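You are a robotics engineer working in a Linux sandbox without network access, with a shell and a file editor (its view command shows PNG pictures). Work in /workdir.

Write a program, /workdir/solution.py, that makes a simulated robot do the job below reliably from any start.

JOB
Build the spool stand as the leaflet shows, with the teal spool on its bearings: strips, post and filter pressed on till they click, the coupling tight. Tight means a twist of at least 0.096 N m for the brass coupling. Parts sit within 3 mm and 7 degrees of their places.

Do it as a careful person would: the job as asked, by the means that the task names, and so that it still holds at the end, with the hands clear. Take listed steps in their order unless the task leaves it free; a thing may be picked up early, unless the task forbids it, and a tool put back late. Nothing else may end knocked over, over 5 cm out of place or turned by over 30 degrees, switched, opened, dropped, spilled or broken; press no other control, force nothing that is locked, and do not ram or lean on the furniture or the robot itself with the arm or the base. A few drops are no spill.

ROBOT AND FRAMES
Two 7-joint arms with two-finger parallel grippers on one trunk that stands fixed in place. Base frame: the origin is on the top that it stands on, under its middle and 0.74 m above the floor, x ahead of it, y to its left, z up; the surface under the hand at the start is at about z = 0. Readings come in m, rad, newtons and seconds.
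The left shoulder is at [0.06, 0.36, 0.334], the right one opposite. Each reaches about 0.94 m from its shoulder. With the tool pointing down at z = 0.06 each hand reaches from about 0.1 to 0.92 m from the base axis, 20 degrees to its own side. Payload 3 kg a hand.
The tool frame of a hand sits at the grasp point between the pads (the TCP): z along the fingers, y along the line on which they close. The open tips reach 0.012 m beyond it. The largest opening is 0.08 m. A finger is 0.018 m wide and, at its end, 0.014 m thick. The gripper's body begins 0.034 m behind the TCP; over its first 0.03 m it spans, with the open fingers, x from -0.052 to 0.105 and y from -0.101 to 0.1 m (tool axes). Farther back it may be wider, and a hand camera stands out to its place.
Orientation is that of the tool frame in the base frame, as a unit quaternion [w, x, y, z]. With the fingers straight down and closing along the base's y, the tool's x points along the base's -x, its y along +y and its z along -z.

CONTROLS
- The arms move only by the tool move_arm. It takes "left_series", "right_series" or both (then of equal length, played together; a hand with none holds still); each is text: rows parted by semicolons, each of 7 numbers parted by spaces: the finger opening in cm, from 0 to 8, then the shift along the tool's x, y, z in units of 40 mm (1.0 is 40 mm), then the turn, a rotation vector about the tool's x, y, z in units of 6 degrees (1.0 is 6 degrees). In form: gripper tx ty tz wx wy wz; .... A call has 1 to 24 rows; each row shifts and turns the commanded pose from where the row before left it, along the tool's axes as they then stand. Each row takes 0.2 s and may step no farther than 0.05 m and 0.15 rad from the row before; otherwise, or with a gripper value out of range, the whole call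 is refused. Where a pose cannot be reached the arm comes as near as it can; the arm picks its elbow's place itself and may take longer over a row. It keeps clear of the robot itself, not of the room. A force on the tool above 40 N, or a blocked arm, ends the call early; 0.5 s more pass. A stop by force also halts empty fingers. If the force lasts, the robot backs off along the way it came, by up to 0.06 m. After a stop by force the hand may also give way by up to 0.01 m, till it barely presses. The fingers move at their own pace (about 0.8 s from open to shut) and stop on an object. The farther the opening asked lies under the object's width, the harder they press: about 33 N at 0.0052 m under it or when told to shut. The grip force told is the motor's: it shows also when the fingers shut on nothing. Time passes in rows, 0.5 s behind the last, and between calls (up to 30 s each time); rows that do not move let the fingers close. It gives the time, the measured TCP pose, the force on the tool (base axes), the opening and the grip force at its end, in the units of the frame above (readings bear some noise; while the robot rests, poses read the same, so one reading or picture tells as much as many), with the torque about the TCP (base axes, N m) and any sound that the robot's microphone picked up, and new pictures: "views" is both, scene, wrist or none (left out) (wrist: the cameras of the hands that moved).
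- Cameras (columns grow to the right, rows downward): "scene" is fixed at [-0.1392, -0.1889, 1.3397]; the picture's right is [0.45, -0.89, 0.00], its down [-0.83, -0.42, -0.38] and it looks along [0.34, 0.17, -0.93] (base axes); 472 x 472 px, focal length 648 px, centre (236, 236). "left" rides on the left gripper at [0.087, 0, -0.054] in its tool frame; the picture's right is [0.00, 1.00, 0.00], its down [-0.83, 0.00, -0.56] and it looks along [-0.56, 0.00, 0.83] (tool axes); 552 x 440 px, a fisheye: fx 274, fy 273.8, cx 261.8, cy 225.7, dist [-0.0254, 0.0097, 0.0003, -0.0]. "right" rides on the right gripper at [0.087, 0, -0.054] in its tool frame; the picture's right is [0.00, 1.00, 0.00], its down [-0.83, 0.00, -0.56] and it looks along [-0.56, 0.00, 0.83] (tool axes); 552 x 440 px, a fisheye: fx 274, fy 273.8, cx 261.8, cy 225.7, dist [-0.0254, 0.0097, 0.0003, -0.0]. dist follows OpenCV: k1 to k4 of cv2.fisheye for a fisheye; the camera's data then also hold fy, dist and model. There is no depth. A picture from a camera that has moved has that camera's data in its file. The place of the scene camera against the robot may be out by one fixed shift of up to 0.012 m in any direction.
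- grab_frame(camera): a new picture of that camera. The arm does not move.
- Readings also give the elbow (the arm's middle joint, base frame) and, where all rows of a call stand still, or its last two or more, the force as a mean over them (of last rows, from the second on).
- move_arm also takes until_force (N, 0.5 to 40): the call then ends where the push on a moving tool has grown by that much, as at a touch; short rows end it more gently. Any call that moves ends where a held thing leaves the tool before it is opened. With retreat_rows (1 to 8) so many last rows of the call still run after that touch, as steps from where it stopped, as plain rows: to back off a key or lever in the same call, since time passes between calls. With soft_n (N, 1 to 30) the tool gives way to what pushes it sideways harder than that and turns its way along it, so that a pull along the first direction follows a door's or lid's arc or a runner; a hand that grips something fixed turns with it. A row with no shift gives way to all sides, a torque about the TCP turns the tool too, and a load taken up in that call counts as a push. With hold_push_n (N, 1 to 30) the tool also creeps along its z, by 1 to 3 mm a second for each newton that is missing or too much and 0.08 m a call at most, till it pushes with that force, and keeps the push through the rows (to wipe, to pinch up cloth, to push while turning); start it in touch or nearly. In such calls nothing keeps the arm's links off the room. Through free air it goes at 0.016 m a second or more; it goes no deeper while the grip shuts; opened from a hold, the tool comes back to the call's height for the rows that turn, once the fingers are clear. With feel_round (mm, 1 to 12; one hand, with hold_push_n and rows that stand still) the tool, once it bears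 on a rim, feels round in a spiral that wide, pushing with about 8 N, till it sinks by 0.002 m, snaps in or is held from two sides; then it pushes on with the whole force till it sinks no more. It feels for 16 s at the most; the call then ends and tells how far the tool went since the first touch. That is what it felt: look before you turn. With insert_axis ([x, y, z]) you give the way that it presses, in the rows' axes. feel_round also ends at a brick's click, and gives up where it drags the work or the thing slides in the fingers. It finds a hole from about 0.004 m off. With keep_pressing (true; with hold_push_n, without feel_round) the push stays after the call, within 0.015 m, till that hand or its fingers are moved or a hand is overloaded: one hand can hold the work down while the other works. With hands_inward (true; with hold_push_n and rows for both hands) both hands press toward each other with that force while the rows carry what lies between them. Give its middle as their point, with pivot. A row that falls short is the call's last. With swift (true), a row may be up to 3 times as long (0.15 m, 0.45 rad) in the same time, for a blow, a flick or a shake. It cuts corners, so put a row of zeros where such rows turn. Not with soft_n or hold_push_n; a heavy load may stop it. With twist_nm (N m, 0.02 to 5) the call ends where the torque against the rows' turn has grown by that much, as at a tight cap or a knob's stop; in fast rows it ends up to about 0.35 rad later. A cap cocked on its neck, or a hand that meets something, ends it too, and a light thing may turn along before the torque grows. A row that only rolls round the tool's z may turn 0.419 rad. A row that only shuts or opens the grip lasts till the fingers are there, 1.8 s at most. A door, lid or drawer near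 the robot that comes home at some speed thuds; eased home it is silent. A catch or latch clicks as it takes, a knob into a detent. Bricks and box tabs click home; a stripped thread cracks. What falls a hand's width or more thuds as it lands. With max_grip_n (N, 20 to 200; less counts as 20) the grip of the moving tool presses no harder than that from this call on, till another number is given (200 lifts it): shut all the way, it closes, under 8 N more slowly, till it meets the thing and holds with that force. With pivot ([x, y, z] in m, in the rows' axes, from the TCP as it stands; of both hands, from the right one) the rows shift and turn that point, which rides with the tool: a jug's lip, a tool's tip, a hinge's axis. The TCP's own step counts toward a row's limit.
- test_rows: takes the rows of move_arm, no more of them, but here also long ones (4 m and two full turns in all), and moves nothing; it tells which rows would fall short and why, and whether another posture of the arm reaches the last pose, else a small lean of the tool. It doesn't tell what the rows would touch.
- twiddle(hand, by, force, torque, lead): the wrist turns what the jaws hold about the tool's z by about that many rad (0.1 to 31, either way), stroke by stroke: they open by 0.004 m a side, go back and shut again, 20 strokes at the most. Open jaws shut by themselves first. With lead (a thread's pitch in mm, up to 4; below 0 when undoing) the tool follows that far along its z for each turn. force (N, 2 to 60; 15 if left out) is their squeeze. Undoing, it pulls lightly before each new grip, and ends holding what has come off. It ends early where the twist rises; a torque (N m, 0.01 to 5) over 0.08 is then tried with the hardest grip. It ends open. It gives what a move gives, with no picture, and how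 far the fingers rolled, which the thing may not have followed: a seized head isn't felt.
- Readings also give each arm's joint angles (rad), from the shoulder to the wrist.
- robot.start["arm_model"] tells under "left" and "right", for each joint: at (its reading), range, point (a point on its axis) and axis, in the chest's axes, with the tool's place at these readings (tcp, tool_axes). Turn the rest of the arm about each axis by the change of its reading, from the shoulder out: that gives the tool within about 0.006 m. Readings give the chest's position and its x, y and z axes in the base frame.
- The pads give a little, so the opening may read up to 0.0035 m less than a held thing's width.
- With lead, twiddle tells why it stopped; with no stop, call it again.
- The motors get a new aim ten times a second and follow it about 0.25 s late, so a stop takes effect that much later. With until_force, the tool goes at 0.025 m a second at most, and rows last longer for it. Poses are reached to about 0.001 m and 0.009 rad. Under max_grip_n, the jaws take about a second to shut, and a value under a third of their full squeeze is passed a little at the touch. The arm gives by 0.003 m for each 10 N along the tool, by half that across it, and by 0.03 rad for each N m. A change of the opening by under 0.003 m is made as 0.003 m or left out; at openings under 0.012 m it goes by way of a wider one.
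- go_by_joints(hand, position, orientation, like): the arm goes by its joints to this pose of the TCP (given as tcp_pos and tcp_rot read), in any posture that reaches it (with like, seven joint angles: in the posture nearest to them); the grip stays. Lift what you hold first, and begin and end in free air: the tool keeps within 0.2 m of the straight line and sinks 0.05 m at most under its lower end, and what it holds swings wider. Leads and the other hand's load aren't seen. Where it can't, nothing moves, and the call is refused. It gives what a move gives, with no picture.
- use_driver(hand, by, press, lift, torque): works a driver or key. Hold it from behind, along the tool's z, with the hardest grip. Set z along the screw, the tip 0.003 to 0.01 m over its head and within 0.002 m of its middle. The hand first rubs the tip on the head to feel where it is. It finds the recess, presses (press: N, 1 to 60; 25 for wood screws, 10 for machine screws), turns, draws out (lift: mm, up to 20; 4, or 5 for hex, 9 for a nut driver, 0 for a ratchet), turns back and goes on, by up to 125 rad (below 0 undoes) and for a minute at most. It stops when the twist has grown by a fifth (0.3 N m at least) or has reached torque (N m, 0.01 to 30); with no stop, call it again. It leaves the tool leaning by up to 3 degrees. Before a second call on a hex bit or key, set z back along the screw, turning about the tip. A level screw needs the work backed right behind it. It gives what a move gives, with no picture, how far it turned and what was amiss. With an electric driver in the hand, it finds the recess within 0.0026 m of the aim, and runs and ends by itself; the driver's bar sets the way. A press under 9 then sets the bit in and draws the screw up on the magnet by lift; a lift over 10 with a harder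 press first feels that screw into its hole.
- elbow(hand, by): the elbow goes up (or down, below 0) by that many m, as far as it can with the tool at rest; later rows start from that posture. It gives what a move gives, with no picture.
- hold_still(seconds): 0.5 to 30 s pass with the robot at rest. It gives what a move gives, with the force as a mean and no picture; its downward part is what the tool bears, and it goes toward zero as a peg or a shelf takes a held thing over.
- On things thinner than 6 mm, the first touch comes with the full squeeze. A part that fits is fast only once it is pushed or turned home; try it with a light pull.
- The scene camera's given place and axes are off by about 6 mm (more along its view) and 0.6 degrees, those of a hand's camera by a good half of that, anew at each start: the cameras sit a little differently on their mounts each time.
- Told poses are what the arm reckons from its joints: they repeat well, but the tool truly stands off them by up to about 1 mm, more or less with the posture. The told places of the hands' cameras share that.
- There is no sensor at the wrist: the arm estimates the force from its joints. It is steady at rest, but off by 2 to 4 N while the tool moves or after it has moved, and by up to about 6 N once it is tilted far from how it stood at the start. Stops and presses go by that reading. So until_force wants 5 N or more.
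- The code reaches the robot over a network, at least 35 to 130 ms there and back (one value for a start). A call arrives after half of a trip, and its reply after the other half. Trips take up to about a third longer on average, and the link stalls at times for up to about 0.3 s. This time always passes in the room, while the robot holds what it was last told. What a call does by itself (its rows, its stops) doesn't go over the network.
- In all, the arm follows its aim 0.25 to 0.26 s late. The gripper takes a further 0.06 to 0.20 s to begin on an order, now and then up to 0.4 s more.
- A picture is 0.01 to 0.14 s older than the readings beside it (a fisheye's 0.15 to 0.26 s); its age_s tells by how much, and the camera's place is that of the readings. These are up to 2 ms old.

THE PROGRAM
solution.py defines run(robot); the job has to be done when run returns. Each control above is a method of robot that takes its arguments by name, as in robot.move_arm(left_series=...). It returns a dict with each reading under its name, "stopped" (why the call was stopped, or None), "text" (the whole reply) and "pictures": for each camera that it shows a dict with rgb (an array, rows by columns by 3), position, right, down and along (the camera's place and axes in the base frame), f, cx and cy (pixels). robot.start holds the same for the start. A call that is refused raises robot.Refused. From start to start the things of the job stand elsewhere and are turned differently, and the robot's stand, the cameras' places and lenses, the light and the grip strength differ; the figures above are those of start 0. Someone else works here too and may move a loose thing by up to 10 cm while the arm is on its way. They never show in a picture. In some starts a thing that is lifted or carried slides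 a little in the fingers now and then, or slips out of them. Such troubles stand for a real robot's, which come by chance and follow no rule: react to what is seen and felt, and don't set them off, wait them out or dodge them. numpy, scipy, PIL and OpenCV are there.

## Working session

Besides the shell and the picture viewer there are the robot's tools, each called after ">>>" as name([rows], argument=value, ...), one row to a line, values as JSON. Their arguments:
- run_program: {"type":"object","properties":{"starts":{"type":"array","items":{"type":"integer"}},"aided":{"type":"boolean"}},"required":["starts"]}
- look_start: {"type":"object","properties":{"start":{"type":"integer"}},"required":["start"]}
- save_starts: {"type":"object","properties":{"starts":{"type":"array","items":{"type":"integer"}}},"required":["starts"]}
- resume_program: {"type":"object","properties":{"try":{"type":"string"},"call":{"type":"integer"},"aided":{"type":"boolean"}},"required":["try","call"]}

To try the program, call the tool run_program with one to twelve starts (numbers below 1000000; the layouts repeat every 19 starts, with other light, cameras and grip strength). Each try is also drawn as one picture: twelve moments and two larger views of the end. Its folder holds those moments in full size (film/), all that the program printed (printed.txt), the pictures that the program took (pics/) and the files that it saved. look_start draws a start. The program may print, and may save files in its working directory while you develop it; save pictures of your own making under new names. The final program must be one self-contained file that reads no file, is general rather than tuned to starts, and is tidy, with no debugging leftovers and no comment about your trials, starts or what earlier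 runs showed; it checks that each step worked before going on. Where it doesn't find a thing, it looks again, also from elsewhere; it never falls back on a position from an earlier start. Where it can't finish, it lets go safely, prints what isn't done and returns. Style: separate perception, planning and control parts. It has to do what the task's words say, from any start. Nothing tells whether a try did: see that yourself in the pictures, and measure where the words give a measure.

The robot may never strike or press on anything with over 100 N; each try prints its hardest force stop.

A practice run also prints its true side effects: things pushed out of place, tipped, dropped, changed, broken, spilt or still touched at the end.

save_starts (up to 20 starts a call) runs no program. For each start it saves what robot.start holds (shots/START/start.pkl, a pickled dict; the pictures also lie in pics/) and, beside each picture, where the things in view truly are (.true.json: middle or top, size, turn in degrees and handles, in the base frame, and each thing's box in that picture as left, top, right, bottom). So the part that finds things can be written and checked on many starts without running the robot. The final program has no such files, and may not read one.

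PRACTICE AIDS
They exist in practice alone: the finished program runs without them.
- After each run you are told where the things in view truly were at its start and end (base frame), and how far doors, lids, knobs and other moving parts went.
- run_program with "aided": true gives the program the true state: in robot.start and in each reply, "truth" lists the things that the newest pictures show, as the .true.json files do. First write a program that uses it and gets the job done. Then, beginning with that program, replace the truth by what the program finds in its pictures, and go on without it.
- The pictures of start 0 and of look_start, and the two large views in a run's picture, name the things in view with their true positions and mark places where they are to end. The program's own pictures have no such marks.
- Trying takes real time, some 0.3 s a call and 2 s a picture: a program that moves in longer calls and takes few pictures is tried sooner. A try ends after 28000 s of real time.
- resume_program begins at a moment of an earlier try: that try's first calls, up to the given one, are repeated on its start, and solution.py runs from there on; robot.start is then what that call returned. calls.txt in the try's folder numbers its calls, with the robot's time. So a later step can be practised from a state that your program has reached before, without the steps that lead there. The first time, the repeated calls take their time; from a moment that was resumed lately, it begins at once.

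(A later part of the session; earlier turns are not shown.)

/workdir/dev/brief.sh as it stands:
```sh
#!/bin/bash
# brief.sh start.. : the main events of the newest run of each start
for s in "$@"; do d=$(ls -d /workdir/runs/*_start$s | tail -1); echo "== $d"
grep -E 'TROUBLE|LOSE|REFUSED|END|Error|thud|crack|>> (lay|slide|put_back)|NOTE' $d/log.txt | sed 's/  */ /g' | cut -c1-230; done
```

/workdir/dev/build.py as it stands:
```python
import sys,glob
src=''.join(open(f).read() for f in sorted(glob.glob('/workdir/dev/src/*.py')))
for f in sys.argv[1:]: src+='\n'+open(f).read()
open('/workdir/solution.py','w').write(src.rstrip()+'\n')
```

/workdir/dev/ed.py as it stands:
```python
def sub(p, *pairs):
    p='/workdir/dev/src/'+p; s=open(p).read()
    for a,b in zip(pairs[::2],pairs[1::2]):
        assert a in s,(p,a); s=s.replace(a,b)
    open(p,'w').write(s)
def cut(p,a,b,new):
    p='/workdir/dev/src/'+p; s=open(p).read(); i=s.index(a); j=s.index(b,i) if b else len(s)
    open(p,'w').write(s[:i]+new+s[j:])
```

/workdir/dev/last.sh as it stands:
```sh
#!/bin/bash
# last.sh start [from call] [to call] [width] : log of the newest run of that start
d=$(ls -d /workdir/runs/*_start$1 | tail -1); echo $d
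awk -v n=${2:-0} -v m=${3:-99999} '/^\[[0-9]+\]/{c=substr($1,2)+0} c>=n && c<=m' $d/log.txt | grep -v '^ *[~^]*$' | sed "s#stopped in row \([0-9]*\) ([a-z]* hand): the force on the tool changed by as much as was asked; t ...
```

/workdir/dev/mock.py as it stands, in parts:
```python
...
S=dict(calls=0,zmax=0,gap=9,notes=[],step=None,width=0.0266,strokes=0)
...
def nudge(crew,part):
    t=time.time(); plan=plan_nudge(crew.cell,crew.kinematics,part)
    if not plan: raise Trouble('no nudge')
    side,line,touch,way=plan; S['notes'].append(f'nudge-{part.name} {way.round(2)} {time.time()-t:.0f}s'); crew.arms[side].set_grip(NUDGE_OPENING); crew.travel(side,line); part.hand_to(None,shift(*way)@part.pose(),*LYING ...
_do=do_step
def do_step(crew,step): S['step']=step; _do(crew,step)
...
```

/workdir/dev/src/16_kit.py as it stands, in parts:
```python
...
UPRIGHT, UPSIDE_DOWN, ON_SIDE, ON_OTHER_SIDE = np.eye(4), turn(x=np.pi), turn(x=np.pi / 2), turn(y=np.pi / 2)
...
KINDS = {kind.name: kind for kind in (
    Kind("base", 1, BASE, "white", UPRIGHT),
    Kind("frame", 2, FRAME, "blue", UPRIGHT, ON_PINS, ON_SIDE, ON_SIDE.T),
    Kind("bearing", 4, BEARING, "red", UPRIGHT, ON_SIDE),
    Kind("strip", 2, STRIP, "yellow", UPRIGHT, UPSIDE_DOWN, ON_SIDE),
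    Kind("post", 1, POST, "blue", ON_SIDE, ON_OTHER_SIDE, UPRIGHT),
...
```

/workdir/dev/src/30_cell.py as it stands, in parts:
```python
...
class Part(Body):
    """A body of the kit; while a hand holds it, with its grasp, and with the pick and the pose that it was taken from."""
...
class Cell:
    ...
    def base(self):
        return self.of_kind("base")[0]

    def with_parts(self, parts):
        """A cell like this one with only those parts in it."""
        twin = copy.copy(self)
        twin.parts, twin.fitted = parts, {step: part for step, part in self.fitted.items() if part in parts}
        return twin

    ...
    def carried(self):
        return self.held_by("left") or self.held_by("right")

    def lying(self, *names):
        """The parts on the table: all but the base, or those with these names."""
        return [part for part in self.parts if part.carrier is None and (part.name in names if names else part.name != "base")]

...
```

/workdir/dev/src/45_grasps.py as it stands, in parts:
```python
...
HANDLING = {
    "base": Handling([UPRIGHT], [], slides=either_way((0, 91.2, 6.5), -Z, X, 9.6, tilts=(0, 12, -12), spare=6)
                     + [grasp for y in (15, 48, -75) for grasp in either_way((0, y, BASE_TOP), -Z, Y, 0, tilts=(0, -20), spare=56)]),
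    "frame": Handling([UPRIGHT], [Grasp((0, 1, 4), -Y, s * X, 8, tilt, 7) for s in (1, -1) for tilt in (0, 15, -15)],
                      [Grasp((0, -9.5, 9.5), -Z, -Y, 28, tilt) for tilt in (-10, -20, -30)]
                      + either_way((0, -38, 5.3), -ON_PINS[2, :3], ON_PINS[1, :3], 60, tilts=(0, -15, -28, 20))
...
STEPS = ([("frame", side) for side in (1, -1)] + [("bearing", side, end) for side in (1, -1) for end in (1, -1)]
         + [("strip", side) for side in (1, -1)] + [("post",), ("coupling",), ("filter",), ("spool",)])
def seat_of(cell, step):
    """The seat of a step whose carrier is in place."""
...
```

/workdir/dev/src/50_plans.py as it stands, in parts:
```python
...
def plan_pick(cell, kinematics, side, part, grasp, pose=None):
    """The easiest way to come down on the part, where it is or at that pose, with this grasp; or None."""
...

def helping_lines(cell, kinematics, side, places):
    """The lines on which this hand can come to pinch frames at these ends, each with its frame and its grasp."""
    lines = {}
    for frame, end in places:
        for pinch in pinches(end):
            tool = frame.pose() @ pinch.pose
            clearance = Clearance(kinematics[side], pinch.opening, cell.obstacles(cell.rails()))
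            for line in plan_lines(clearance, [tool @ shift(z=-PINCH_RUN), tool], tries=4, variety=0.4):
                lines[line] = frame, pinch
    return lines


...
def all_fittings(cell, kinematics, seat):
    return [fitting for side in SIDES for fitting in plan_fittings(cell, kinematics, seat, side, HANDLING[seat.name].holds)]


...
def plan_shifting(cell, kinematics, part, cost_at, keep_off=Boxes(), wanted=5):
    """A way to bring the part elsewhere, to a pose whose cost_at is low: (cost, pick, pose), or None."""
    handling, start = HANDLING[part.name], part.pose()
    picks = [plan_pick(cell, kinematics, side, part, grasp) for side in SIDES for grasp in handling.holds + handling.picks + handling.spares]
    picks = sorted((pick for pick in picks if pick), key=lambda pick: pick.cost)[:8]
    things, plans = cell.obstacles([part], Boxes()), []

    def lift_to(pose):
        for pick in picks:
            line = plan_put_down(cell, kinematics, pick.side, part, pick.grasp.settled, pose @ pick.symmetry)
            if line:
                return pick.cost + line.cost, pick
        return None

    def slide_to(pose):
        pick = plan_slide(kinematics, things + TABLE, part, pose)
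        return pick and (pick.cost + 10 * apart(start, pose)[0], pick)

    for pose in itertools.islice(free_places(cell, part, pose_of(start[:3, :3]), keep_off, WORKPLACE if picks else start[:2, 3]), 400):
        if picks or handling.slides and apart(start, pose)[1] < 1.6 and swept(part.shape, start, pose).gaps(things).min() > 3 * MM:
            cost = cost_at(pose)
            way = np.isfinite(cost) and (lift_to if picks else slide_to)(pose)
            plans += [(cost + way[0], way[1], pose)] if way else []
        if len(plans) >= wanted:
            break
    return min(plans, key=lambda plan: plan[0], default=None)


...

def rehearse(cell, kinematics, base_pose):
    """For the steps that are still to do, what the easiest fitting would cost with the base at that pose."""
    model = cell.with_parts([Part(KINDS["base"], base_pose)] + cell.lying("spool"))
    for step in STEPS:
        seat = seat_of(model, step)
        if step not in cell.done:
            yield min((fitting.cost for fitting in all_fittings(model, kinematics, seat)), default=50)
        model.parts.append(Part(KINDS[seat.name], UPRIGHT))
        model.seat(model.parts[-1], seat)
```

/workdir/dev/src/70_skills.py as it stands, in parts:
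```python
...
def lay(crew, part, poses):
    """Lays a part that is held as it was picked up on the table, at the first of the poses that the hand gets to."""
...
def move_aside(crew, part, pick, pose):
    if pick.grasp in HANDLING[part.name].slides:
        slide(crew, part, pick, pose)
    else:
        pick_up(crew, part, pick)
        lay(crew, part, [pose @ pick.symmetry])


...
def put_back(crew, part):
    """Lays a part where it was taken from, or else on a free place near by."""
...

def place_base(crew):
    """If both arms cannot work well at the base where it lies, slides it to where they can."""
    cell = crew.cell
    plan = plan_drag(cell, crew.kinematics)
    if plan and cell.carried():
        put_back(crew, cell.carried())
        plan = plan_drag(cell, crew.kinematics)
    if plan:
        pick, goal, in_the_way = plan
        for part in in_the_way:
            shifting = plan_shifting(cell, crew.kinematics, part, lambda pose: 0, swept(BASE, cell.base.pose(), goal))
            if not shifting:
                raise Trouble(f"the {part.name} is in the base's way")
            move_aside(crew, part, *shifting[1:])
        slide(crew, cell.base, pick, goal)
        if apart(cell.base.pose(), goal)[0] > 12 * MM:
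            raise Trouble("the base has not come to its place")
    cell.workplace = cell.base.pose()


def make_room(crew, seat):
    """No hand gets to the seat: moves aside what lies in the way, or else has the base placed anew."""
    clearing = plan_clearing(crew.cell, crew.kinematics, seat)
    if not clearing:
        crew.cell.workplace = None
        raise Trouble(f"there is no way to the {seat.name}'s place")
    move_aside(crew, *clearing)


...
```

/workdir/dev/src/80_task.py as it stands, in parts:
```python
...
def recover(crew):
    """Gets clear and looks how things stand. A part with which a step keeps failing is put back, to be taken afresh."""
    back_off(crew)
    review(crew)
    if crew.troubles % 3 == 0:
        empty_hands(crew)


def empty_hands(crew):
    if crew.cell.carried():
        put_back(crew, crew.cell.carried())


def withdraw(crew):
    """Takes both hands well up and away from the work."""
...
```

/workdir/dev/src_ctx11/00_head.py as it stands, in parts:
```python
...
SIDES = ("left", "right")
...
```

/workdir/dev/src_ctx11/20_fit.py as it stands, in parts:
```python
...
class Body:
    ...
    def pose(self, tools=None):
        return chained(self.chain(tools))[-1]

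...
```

View /workdir/tmp/a.png

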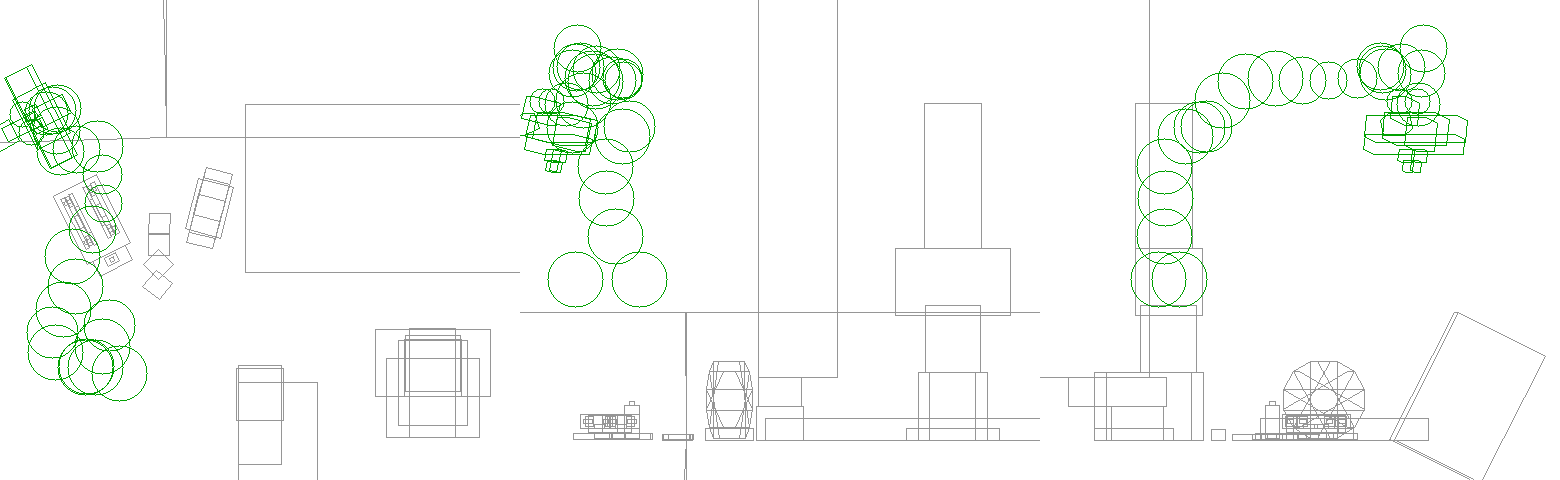

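```bash
cd /workdir && python3 - <<'E'
import sys; sys.path.insert(0,'dev')
from ed import *
cut('50_plans.py','def rehearse(',None,'''def stages(cell, base_pose):
    """For each step that is still to do, the stand as it will be by then with the base at that pose, and the step's seat."""
    model = cell.with_parts([Part(KINDS["base"], base_pose)] + cell.lying("spool"))
    for step in STEPS:
        seat = seat_of(model, step)
        if step not in cell.done:
            yield model, seat
        model = model.with_parts(model.parts + [Part(KINDS[seat.name], UPRIGHT)])
        model.seat(model.parts[-1], seat)


def rehearse(cell, kinematics, base_pose):
    """For the steps that are still to do, what the easiest fitting would cost with the base at that pose."""
    for model, seat in stages(cell, base_pose):
        yield min((fitting.cost for fitting in all_fittings(model, kinematics, seat)), default=50)


''')
sub('50_plans.py','''    picks = [plan_pick(cell, kinematics, side, part, grasp) for side in SIDES for grasp in handling.holds + handling.picks + handling.spares]
    picks = sorted((pick for pick in picks if pick), key=lambda pick: pick.cost)[:8]
''','''    picks = sorted(all_picks(cell, kinematics, part), key=lambda pick: pick.cost)[:8]
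''','''def helping_lines(''','''def all_picks(cell, kinematics, part, pose=None):
    handling = HANDLING[part.name]
    grasps = handling.holds + handling.picks + handling.spares
    return filter(None, (plan_pick(cell, kinematics, side, part, grasp, pose) for grasp in grasps for side in SIDES))


def helping_lines(''')
sub('70_skills.py','''def make_room(''','''def free_small_parts(crew):
    """Moves those of the last parts that the hands could no longer get at once the stand has grown beside them."""
    cell, kinematics = crew.cell, crew.kinematics
    for model, seat in stages(cell, cell.base.pose()):
        for _ in range(3 * (seat.name in ("post", "coupling", "filter"))):
            def cost_at(pose):
                return 0 if any(all_picks(model, kinematics, part, pose)) else np.inf

            part = next(iter(cell.lying(seat.name)), None)
            if not part or not cost_at(part.pose()):
                break
            empty_hands(crew)
            shifting = plan_shifting(cell, kinematics, part, cost_at)
            if shifting:
                move_aside(crew, part, *shifting[1:])
            else:
                nudge(crew, part)


def make_room(''','''def place_base(crew):''','''def empty_hands(crew):
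    if crew.cell.carried():
        put_back(crew, crew.cell.carried())


def place_base(crew):''','''        put_back(crew, cell.carried())
        plan = plan_drag''','''        empty_hands(crew)
        plan = plan_drag''')
sub('80_task.py','''def empty_hands(crew):
    if crew.cell.carried():
        put_back(crew, crew.cell.carried())


''','','''        place_base(crew)
''','''        place_base(crew)
        free_small_parts(crew)
''')
s=open('dev/mock.py').read()
s=s.replace("_do=do_step","_lay=lay\ndef lay(crew,part,poses): S['notes'].append(f'lay-{part.name[:2]}'+'!'*(S['step'] is None)); _lay(crew,part,poses)\n_do=do_step",1)
open('dev/mock.py','w').write(s)
E
time dev/par.sh dev/mock.py 17 9 0 1 2 3 4 5 6 7 8 10 | cut -c1-330
```

```text
17 done 12 calls 1100 z 0.58/0.31 carry 13.1 stray 0.21 gap 28@('coupling',) 74s slide-base-press-79 nudge-coupling [ 0.04 -0.04  0.  ] 0s lay-co! lay-fr slide-strip-press0 lay-po lay-co
9 done 12 calls 1075 z 0.58/0.30 carry 11.4 stray 0.02 gap 26@('filter',) 99s lay-st! slide-base nudge-coupling [0.03 0.   0.  ] 0s lay-fr nowatch be slide-strip-press0 lay-co lay-fi
0 done 12 calls 964 z 0.57/0.29 carry 8.3 stray 0.03 gap 36@('coupling',) 62s slide-base slide-strip-press0
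1 done 12 calls 1020 z 0.58/0.28 carry 9.7 stray 0.01 gap 39@('strip', -1) 59s slide-base slide-strip-press0 lay-co lay-fi
2 done 12 calls 948 z 0.57/0.29 carry 9.6 stray 0.09 gap 25@('filter',) 56s lay-po
3 done 12 calls 1036 z 0.58/0.28 carry 10.8 stray 0.00 gap 40@('coupling',) 73s slide-strip-press-3 lay-po lay-co lay-fi
5 done 12 calls 1030 z 0.57/0.25 carry 10.0 stray 0.07 gap 37@('coupling',) 60s slide-base slide-strip-press-3 lay-po lay-co lay-fi
4 done 12 calls 1038 z 0.58/0.31 carry 12.4 stray 0.02 gap 33@('coupling',) 107s slide-base ('strip', 1) Trouble: the arms find no free way.@bring<watch lay-st lay-fi
6 done 12 calls 938 z 0.57/0.25 carry 8.7 stray 0.00 gap 29@('strip', -1) 52s slide-strip-press0
7 done 12 calls 988 z 0.58/0.27 carry 8.9 stray 0.01 gap 47@('bearing', -1, 1) 81s slide-base-press-79 lay-fr slide-strip-press0 lay-fi
8 done 12 calls 1069 z 0.57/0.30 carry 10.6 stray 0.05 gap 34@('bearing', 1, 1) 95s lay-fr slide-strip-press0 ('post',) Trouble: the arms find no free way.@travel<come_down lay-co
10 done 12 calls 960 z 0.57/0.28 carry 9.2 stray 0.00 gap 37@('frame', 1) 88s slide-base lay-st
real	7m51.196s
user	15m3.588s
sys	0m2.032s
```

```bash
cd /workdir && python3 dev/build.py dev/harness.py
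```

```text
(no output)
```

>>> run_program(starts=[9,17,7,2], aided=true)

```text
start 9: the program ran to its end; ended at 1269 s after 1017 calls; force stops 0; side effects: none; picture: runs/071_start9/film.png
truly, at the start (base frame, m): white stand base middle [0.181, 0.113, 0.007], turned -46.0 degrees; blue side frame middle [0.47, 0.411, 0.012], turned -97.0 degrees; blue side frame middle [0.388, 0.027, 0.012], turned 112.0 degrees; ball bearing middle [0.211, -0.115, 0.015], turned -91.0 degrees; ball bearing middle [0.253, -0.116, 0.015], turned -91.0 degrees; ball bearing middle [0.295, -0.117, 0.015], turned -91.0 degrees; ball bearing middle [0.337, -0.118, 0.015], turned -91.0 degrees; teal filament spool middle [0.346, -0.196, 0.084], turned 9.0 degrees; yellow cover strip middle [0.362, 0.18, 0.005], turned -109.0 degrees; yellow cover strip middle [0.437, 0.242, 0.005], turned -88.0 degrees; blue guide post middle [0.279, 0.317, 0.01], turned -92.0 degrees; brass coupling middle [0.173, 0.366, 0.009], turned 52.0 degrees; pink dust filter middle [0.294, 0.252, 0.011], turned -22.0 degrees; leaflet middle [0.573, 0.075, 0.133], turned -91.0 degrees; grey spool chock middle [0.346, -0.196, 0.011], turned -81.0 degrees; grey bearing holder middle [0.274, -0.116, 0.008], turned -91.0 degrees
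truly, at the end (base frame, m): white stand base middle [0.299, 0.132, 0.007], turned -57.0 degrees; blue side frame middle [0.263, 0.139, 0.027], turned -147.0 degrees; blue side frame middle [0.29, 0.096, 0.027], turned 33.0 degrees; ball bearing middle [0.254, 0.069, 0.037], turned -147.0 degrees; ball bearing middle [0.3, 0.165, 0.037], turned 33.0 degrees; ball bearing middle [0.224, 0.118, 0.037], turned -146.0 degrees; teal filament spool middle [0.346, -0.196, 0.084], turned 9.0 degrees; yellow cover strip middle [0.296, 0.087, 0.037], turned 33.0 degrees; yellow cover strip middle [0.257, 0.149, 0.037], turned -147.0 degrees; blue guide post middle [0.363, 0.173, 0.042], turned -57.0 degrees; brass coupling middle [0.173, 0.366, 0.009], turned 52.0 degrees; pink dust filter middle [0.294, 0.252, 0.011], turned -22.0 degrees; grey bearing holder middle [0.274, -0.116, 0.008], turned -91.0 degrees; leaflet middle [0.573, 0.075, 0.133], turned -91.0 degrees; grey spool chock middle [0.346, -0.196, 0.011], turned -81.0 degrees; green motor driver middle [0.315, -0.345, 0.011], turned -90.0 degrees
Trouble: the right arm ended 63 mm short: None.
Trouble: the right arm ended 63 mm short: None.
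Trouble: the right arm ended 63 mm short: None.
Trouble: the right arm ended 65 mm short: None.
Trouble: the right arm ended 63 mm short: None.
Trouble: the arms find no free way.
crashed: SystemError('early stop')
done 9 calls 1017

start 17: the program ran to its end; ended at 1840 s after 1290 calls; force stops 0; side effects: none; picture: runs/071_start17/film.png
truly, at the start (base frame, m): white stand base middle [0.336, 0.353, 0.007], turned 102.0 degrees; blue side frame middle [0.217, 0.5, 0.012], turned 6.0 degrees; blue side frame middle [0.352, 0.504, 0.012], turned -86.0 degrees; ball bearing middle [0.227, 0.215, 0.015], turned -92.0 degrees; ball bearing middle [0.269, 0.214, 0.015], turned -92.0 degrees; ball bearing middle [0.311, 0.213, 0.015], turned -92.0 degrees; ball bearing middle [0.353, 0.211, 0.015], turned -92.0 degrees; teal filament spool middle [0.386, 0.109, 0.084], turned -15.0 degrees; yellow cover strip middle [0.421, 0.514, 0.005], turned -94.0 degrees; yellow cover strip middle [0.477, 0.52, 0.005], turned -85.0 degrees; blue guide post middle [0.529, 0.686, 0.01], turned -166.0 degrees; brass coupling middle [0.176, 0.301, 0.009], turned -136.0 degrees; pink dust filter middle [0.17, 0.702, 0.011], turned -75.0 degrees; leaflet middle [0.626, 0.409, 0.133], turned -89.0 degrees; blue radio module middle [0.425, 0.005, 0.007], turned -90.0 degrees; leaflet middle [0.634, -0.22, 0.133], turned -90.0 degrees
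truly, at the end (base frame, m): white stand base middle [0.349, 0.341, 0.007], turned 106.0 degrees; blue side frame middle [0.381, 0.323, 0.027], turned 16.0 degrees; blue side frame middle [0.367, 0.372, 0.027], turned -164.0 degrees; ball bearing middle [0.339, 0.308, 0.037], turned -165.0 degrees; teal filament spool middle [0.374, 0.348, 0.116], turned -164.0 degrees; yellow cover strip middle [0.364, 0.383, 0.037], turned -164.0 degrees; yellow cover strip middle [0.384, 0.312, 0.037], turned -164.0 degrees; blue guide post middle [0.276, 0.32, 0.042], turned 106.0 degrees; brass coupling middle [0.276, 0.32, 0.083], turned 136.0 degrees; pink dust filter middle [0.276, 0.32, 0.101], turned 18.0 degrees; leaflet middle [0.634, -0.22, 0.133], turned -90.0 degrees; orange fan bridge middle [0.475, -0.22, 0.008], turned -90.0 degrees; green motor driver middle [0.415, -0.05, 0.011], turned -90.0 degrees; purple motor driver middle [0.365, -0.05, 0.011], turned -90.0 degrees; blue radio module middle [0.425, 0.005, 0.007], turned -90.0 degrees; white thumb nut middle [0.385, -0.395, 0.008], turned -90.0 degrees
Trouble: the arms find no free way.
Trouble: the arms find no free way.
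Trouble: the arms find no free way.
Trouble: the arms find no free way.
Trouble: the arms find no free way.
Trouble: the arms find no free way.
done 12 calls 1287

start 7: the program ran to its end; ended at 1658 s after 1192 calls; force stops 0; side effects: none; picture: runs/071_start7/film.png
truly, at the start (base frame, m): white stand base middle [0.204, -0.043, 0.007], turned 63.0 degrees; blue side frame middle [0.146, 0.184, 0.012], turned -57.0 degrees; blue side frame middle [0.346, 0.137, 0.012], turned 99.0 degrees; ball bearing middle [0.357, -0.142, 0.015], turned -73.0 degrees; ball bearing middle [0.397, -0.13, 0.015], turned -73.0 degrees; ball bearing middle [0.437, -0.118, 0.015], turned -73.0 degrees; ball bearing middle [0.477, -0.106, 0.015], turned -73.0 degrees; teal filament spool middle [0.365, -0.248, 0.084], turned 11.0 degrees; yellow cover strip middle [0.422, 0.133, 0.005], turned -101.0 degrees; yellow cover strip middle [0.483, 0.15, 0.005], turned -90.0 degrees; blue guide post middle [0.253, 0.336, 0.01], turned -111.0 degrees; brass coupling middle [0.44, 0.291, 0.009], turned -144.0 degrees; pink dust filter middle [0.376, 0.037, 0.011], turned 122.0 degrees; leaflet middle [0.619, -0.019, 0.133], turned -89.0 degrees; grey spool chock middle [0.365, -0.248, 0.011], turned -79.0 degrees; blue radio module middle [0.425, -0.395, 0.007], turned -90.0 degrees
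truly, at the end (base frame, m): white stand base middle [0.27, 0.022, 0.007], turned 60.0 degrees; blue side frame middle [0.28, -0.013, 0.027], turned -30.0 degrees; blue side frame middle [0.305, 0.031, 0.027], turned 150.0 degrees; teal filament spool middle [0.293, 0.009, 0.116], turned 151.0 degrees; yellow cover strip middle [0.275, -0.023, 0.037], turned -30.0 degrees; blue guide post middle [0.204, 0.06, 0.042], turned -119.0 degrees; pink dust filter middle [0.204, 0.06, 0.101], turned -137.0 degrees; leaflet middle [0.619, -0.019, 0.133], turned -89.0 degrees; grey bearing holder middle [0.417, -0.124, 0.008], turned -73.0 degrees
Trouble: the frame is not where it should be.
Trouble: the filter is not where it should be.
done 12 calls 1192

start 2: the program ran to its end; ended at 1432 s after 1067 calls; force stops 0; side effects: none; picture: runs/071_start2/film.png
truly, at the start (base frame, m): white stand base middle [0.37, 0.009, 0.007], turned -80.0 degrees; blue side frame middle [0.125, -0.066, 0.012], turned 127.0 degrees; blue side frame middle [0.276, 0.196, 0.012], turned -114.0 degrees; ball bearing middle [0.343, -0.169, 0.015], turned -102.0 degrees; ball bearing middle [0.384, -0.178, 0.015], turned -102.0 degrees; ball bearing middle [0.425, -0.186, 0.015], turned -102.0 degrees; ball bearing middle [0.466, -0.195, 0.015], turned -102.0 degrees; teal filament spool middle [0.296, -0.273, 0.084], turned -3.0 degrees; yellow cover strip middle [0.371, 0.167, 0.005], turned -90.0 degrees; yellow cover strip middle [0.448, 0.175, 0.005], turned -85.0 degrees; blue guide post middle [0.586, 0.248, 0.01], turned 137.0 degrees; pink dust filter middle [0.407, 0.319, 0.011], turned -2.0 degrees; leaflet middle [0.623, -0.024, 0.133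], turned -91.0 degrees; grey bearing holder middle [0.404, -0.182, 0.008], turned -102.0 degrees; blue radio module middle [0.425, -0.395, 0.007], turned -90.0 degrees; green motor driver middle [0.365, -0.395, 0.011], turned -90.0 degrees
truly, at the end (base frame, m): white stand base middle [0.365, 0.007, 0.007], turned -79.0 degrees; teal filament spool middle [0.34, 0.001, 0.116], turned 11.0 degrees; yellow cover strip middle [0.332, 0.038, 0.037], turned 11.0 degrees; yellow cover strip middle [0.346, -0.034, 0.037], turned 11.0 degrees; blue guide post middle [0.439, 0.022, 0.042], turned -78.0 degrees; brass coupling middle [0.439, 0.022, 0.083], turned 132.0 degrees; pink dust filter middle [0.439, 0.022, 0.101], turned 132.0 degrees; leaflet middle [0.623, -0.024, 0.133], turned -91.0 degrees; leaflet middle [0.634, -0.62, 0.133], turned -90.0 degrees; grey bearing holder middle [0.405, -0.182, 0.008], turned -102.0 degrees; blue radio module middle [0.425, -0.395, 0.007], turned -90.0 degrees; green motor driver middle [0.415, -0.45, 0.011], turned -90.0 degrees
done 12 calls 1067
```

```bash
cd /workdir; sed -i 's/(lay|slide|put_back)/(nudge|put_back)/' dev/brief.sh; dev/brief.sh 9 17 7 2
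```

```text
== /workdir/runs/071_start9
[95] >> nudge coupling
[101] TROUBLE the right arm ended 63 mm short: None @ reach:2071<go:2184<travel:2190<nudge:2381
[894] >> nudge coupling
[905] TROUBLE the right arm ended 63 mm short: None @ reach:2071<go:2184<travel:2190<nudge:2381
[937] >> nudge coupling
[945] TROUBLE the right arm ended 63 mm short: None @ reach:2071<go:2184<travel:2190<nudge:2381
[960] >> nudge coupling
[967] TROUBLE the right arm ended 65 mm short: None @ reach:2071<go:2184<travel:2190<nudge:2381
[986] >> nudge coupling
[995] TROUBLE the right arm ended 63 mm short: None @ reach:2071<go:2184<travel:2190<nudge:2381
[1016] >> nudge coupling
[1017] TROUBLE the arms find no free way @ go:2181<travel:2190<nudge:2381
 if name == 'back_off' and TROUBLES[0] >= MAX_TROUBLES and len(CREW[0].cell.done) < 12: raise SystemError('early stop')
SystemError: early stop
[1017] END 9 840s
== /workdir/runs/071_start17
[68] >> nudge coupling
[79] LOSE coupling [0.222 0.282 0.009]
[265] REFUSED go_by_joints go_by_joints was refused: it found no way there; nothing moved {'hand': 'left', 'position': array([0.506, 0.621, 0.141]), 'orientation': array([ 0.293, -0.386, 0.846, -0.223]), 'like': array([-0.589, 0.1
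[1047] REFUSED go_by_joints go_by_joints was refused: it found no way there; nothing moved {'hand': 'left', 'position': array([0.4 , 0.199, 0.239]), 'orientation': array([ 0.323, -0.023, 0.944, -0.068]), 'like': array([ 0.146, -0.
[1048] REFUSED go_by_joints go_by_joints was refused: it found no way there; nothing moved {'hand': 'left', 'position': array([0.437, 0.188, 0.165]), 'orientation': array([ 0.109, 0.368, 0.878, -0.285]), 'like': array([-0.06 , -0.
[1287] END 12 1247s
== /workdir/runs/071_start7
[173] TROUBLE the frame is not where it should be @ sight:2208<come_down:2318<pick_up:2329
[188] LOSE frame [0.323 0.145 0.012]
[1009] TROUBLE the filter is not where it should be @ sight:2208<come_down:2318<pick_up:2329
[1028] LOSE filter [0.376 0.037 0.011]
[1192] END 12 1137s
== /workdir/runs/071_start2
[1067] END 12 968s
```

```bash
cd /workdir; dev/last.sh 9 95 102 420 | grep -v CHECK; dev/last.sh 17 1276 1290 150 | grep -v "fit\|err"; sed -n '/^class Route/,$p' dev/src/40_kin.py; sed -n 20,30p dev/src/40_kin.py
```

```text
/workdir/runs/071_start9
[95] fit ba 1.00 n275 [-0. -0. 0.2 -0.1 0. -0.1]
[95] err base[-0. 0.8 0.1]
[95] >> nudge coupling
[96] t=154.0 move r [381.1 161.6 85.3] F [-1.1 0.5 0.9] w4.8 g0 {'max_grip_n': 200} 
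[97] t=156.7 move r [380.3 160.5 189.8] F [-1. 0.3 0.8] w4.8 g0 
[98] t=157.9 go_b l [436.9 302.4 556.4] F [-0.4 -0.9 -0.2] w80.1 g0 
[99] t=159.5 go_b r [293.3 282.8 187.1] F [-0.8 -0.2 0.3] w4.8 g0 
[100] t=161.0 go_b r [168.6 361.4 189.3] F [-1. 0.2 0.3] w4.8 g0 
[101] t=161.9 move r [169.9 361.3 160.9] F [-1.8 0.1 -1.2] w4.8 g0 right hand out of reach, approached as far as the arm can: row 2 (row 2: the arm would meet the robot's body; short by 0.017 m and 0.0 rad)
[101] TROUBLE the right arm ended 63 mm short: None @ reach:2071<go:2184<travel:2190<nudge:2381
[101] >> back_off
[101] >> review
[101] >> look_at 
[102] t=164.2 go_b r [347.3 143.7 201.5] F [-0.6 0.2 -0.1] w4.8 g0 
/workdir/runs/071_start17
[1276] t=1811.2 go_b l [491.9 61.4 506.4] F [0.1 -0.6 0.6] w33.9 g0 miss0.17 
[1276] >> back_off
[1276] CHECKPOINT 1276
[1277] t=1816.8 go_b l [564.9 148.8 423.] F [0.6 -0.4 2.] w33.9 g0 
[1277] >> back_off
[1277] CHECKPOINT 1277
[1278] t=1822.7 go_b l [454.5 140.9 416.3] F [1. 0.3 0.3] w33.9 g0 miss0.11 
[1278] >> back_off
[1278] CHECKPOINT 1278
[1279] t=1827.5 go_b l [461.3 156. 426.] F [1. -1. 0.8] w33.9 g0 
[1280] t=1829.2 go_b l [413.4 227.3 572.2] F [2.2 -1.6 0.8] w33.9 g0 
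[1281] t=1830.2 go_b l [388.7 156.7 570.6] F [2.4 1.1 -0.1] w33.9 g0 
[1282] t=1833.0 go_b r [433. 305.1 252.3] F [-0.9 1.5 0.9] w71.8 g0 
[1283] t=1833.9 go_b r [465.5 292.7 213.2] F [-0.6 -1.1 3.5] w71.8 g0 
[1284] t=1834.8 go_b r [480.8 268.2 220.2] F [-1. 0.4 3.4] w71.8 g0 
[1285] t=1836.5 go_b r [534.7 191.3 177.5] F [-1.9 -0.8 3.] w71.8 g0 
[1286] t=1839.1 go_b r [513.6 9.8 291.] F [-1. 0. 1.9] w71.8 g0 
[1287] t=1840.4 go_b r [534.9 -197.3 361.9] F [-1.2 0.1 2.2] w71.8 g0 
[1287] CHECKPOINT 1287
[1287] END 12 1247s
class Route:
    """Moves of the two arms, one after the other. Its methods give a route that goes on from this one, or None."""

    def __init__(self, clearances, joints, waiting_postures, rng):
        """clearances: of each arm as if the other were not there; joints: the postures in which they stand."""
        self.clearances, self.joints, self.waiting_postures, self.rng = clearances, joints, waiting_postures, rng
        self.moves = []         # (side, postures, whether the tool goes straight to the last of them)

    def tool(self, side):
        return self.clearances[side].kinematics.tool(self.joints[side])

    def clearance(self, side, postures=None):
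        """The clearance of an arm with the other where the route leaves it, or else in these postures."""
        other = OTHER[side]
        return self.clearances[side].beside(self.clearances[other], self.joints[other] if postures is None else postures)

    def through(self, side, postures, straight=False):
        longer = copy.copy(self)
        longer.joints, longer.moves = {**self.joints, side: postures[-1]}, [*self.moves, (side, postures, straight)]
        return longer

    def risen(self, side):
        """Lifts a hand that is low straight up, as far as that is free."""
        height = self.tool(side)[2, 3]
        run = plan_run(self.clearance(side), self.joints[side], (0, 0, CRUISING - height))[1:] if height < CRUISING - 0.03 else []
        return self.through(side, run, True) if run else self

    def retired(self, side, suits):
        """Takes an arm to an easy waiting posture that suits."""
        route = self.risen(side)
        clearance, joints, options = route.clearance(side), route.joints[side], self.waiting_postures[side]
        options = options[clearance.kinematics.keeps_in(clearance.air, options)]
        options = options[np.argsort(clearance.kinematics.strain(options) + np.linalg.norm(options - joints, axis=1))]
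        for posture in itertools.islice((option for option in options if suits(option) and clearance.of(option).min() > 0.03), 5):
            path = plan_path(clearance, joints, posture, self.rng, 120)
            if path:
                return route.through(side, path)
        return None

    def out_of_the_way(self, side, postures, wanted):
        """Takes this arm away from where the other one is going to be in these postures."""
        later, other = self.clearance(side, postures), self.clearances[OTHER[side]].kinematics
        crossed = (other.frames(postures)[:, 7, 1, 3] - self.tool(side)[1, 3]) * other.shoulder[1] < 0
        if later.from_other_arm(self.joints[side])[0] > wanted and not crossed.any():
            return self
        return self.retired(side, lambda posture: later.from_other_arm(posture)[0] > wanted)

    def cleared_for(self, side, goal, then):
        """Has the other arm make way for this one to go to the goal and on; if they hem each other in, this one gives way first."""
        route, other = self, OTHER[side]
        for wanted in (0.05, 0.03, 0.012):
            path = plan_path(self.clearances[side], route.joints[side], goal, self.rng)
            cleared = path and route.out_of_the_way(other, [*along([route.joints[side], *path]), *then], wanted)
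            if cleared or not path:
                return cleared
            route = route.out_of_the_way(side, [route.joints[other]], 0.065) or route
        return None

    def to(self, side, posture, run_in=None, then=(), make_way=True):
        """Brings an arm to a posture, with room to go on through the postures that follow.

        The last stretch is straight: it comes from that shift away, or else from above.
        """
        goal = self.clearances[side].kinematics.tool(posture)
        run_in = (0, 0, max(CRUISING - goal[2, 3], 0)) if run_in is None else run_in
        route = self.risen(side) if np.linalg.norm((goal - self.tool(side))[:2, 3]) > 0.13 else self
        if make_way:
            route = route.cleared_for(side, plan_run(self.clearances[side], posture, run_in)[-1], [posture, *then[::-2]])
        clearance = route and route.clearance(side)
        if not route or clearance.from_other_arm(posture)[0] < -8 * MM:
            return None
        *run, before = plan_run(clearance, posture, run_in)
        for wanted in (0.025, 0.012):
            path = plan_path(clearance, route.joints[side], before, self.rng, wanted=wanted)
            if path:
                return route.through(side, path).through(side, run[::-1], True) if run else route.through(side, path)
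        return None

    def gathered(self, *goals):
        """Brings both arms to postures near each other, if it can be done in the order given; a goal is (side, posture, run_in)."""
        for first, second in itertools.permutations(goals):
            route = self.to(*first)
            route = route and route.to(*second, make_way=False)
            if route:
                return route
        return None

WRIST_BALLS = LINK_BALLS[:, 0] >= 5

# The fixed column under a shoulder, and the room above it that the upper arm needs even when it makes way.
ARM_FOOT = Boxes.spans((-155, 10, -97, 97, 0, 25), (-155, 72, -48, 48, 0, 140), (-130, 48, -72, 72, 0, 140), (-58, 58, -58, 58, 140, 280))
UPPER_ARM = Boxes.spans((-70, 70, -120, 120, 260, 400), (-70, 50, -60, 60, 400, 700))

ARM_MARGIN = 0.015      # the least room between an arm and a thing
ELBOW_ROOM = 0.025      # and between the two arms
LEVERS = np.array([0.6, 0.6, 0.5, 0.5, 0.25, 0.25, 0.12])       # about how far the hand goes for a radian of each joint
```

View /workdir/runs/071_start17/film.png

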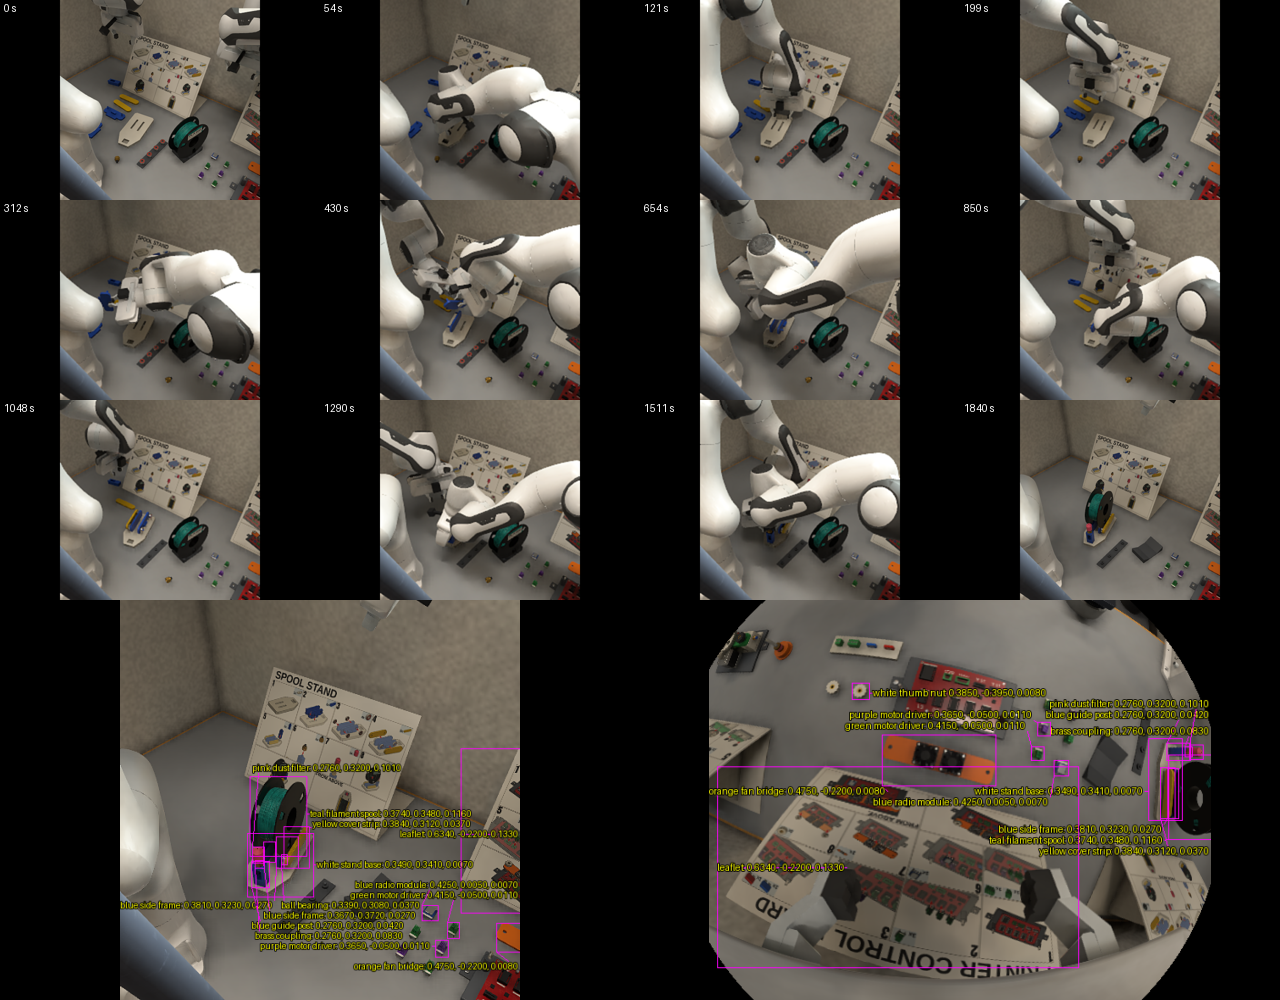

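```bash
cd /workdir; wc -l dev/src/*; ls runs | tail -8
```

```text
   172 dev/src/00_head.py
    27 dev/src/10_hand.py
    87 dev/src/15_shapes.py
    73 dev/src/16_kit.py
   265 dev/src/20_fit.py
   141 dev/src/25_find.py
   242 dev/src/30_cell.py
   457 dev/src/40_kin.py
   157 dev/src/45_grasps.py
   370 dev/src/50_plans.py
   128 dev/src/60_arm.py
    92 dev/src/65_crew.py
    85 dev/src/68_survey.py
   234 dev/src/70_skills.py
   290 dev/src/75_fitting.py
    84 dev/src/80_task.py
  2904 total
069_start12
069_start3
070_start12
070_start3
071_start17
071_start2
071_start7
071_start9
```

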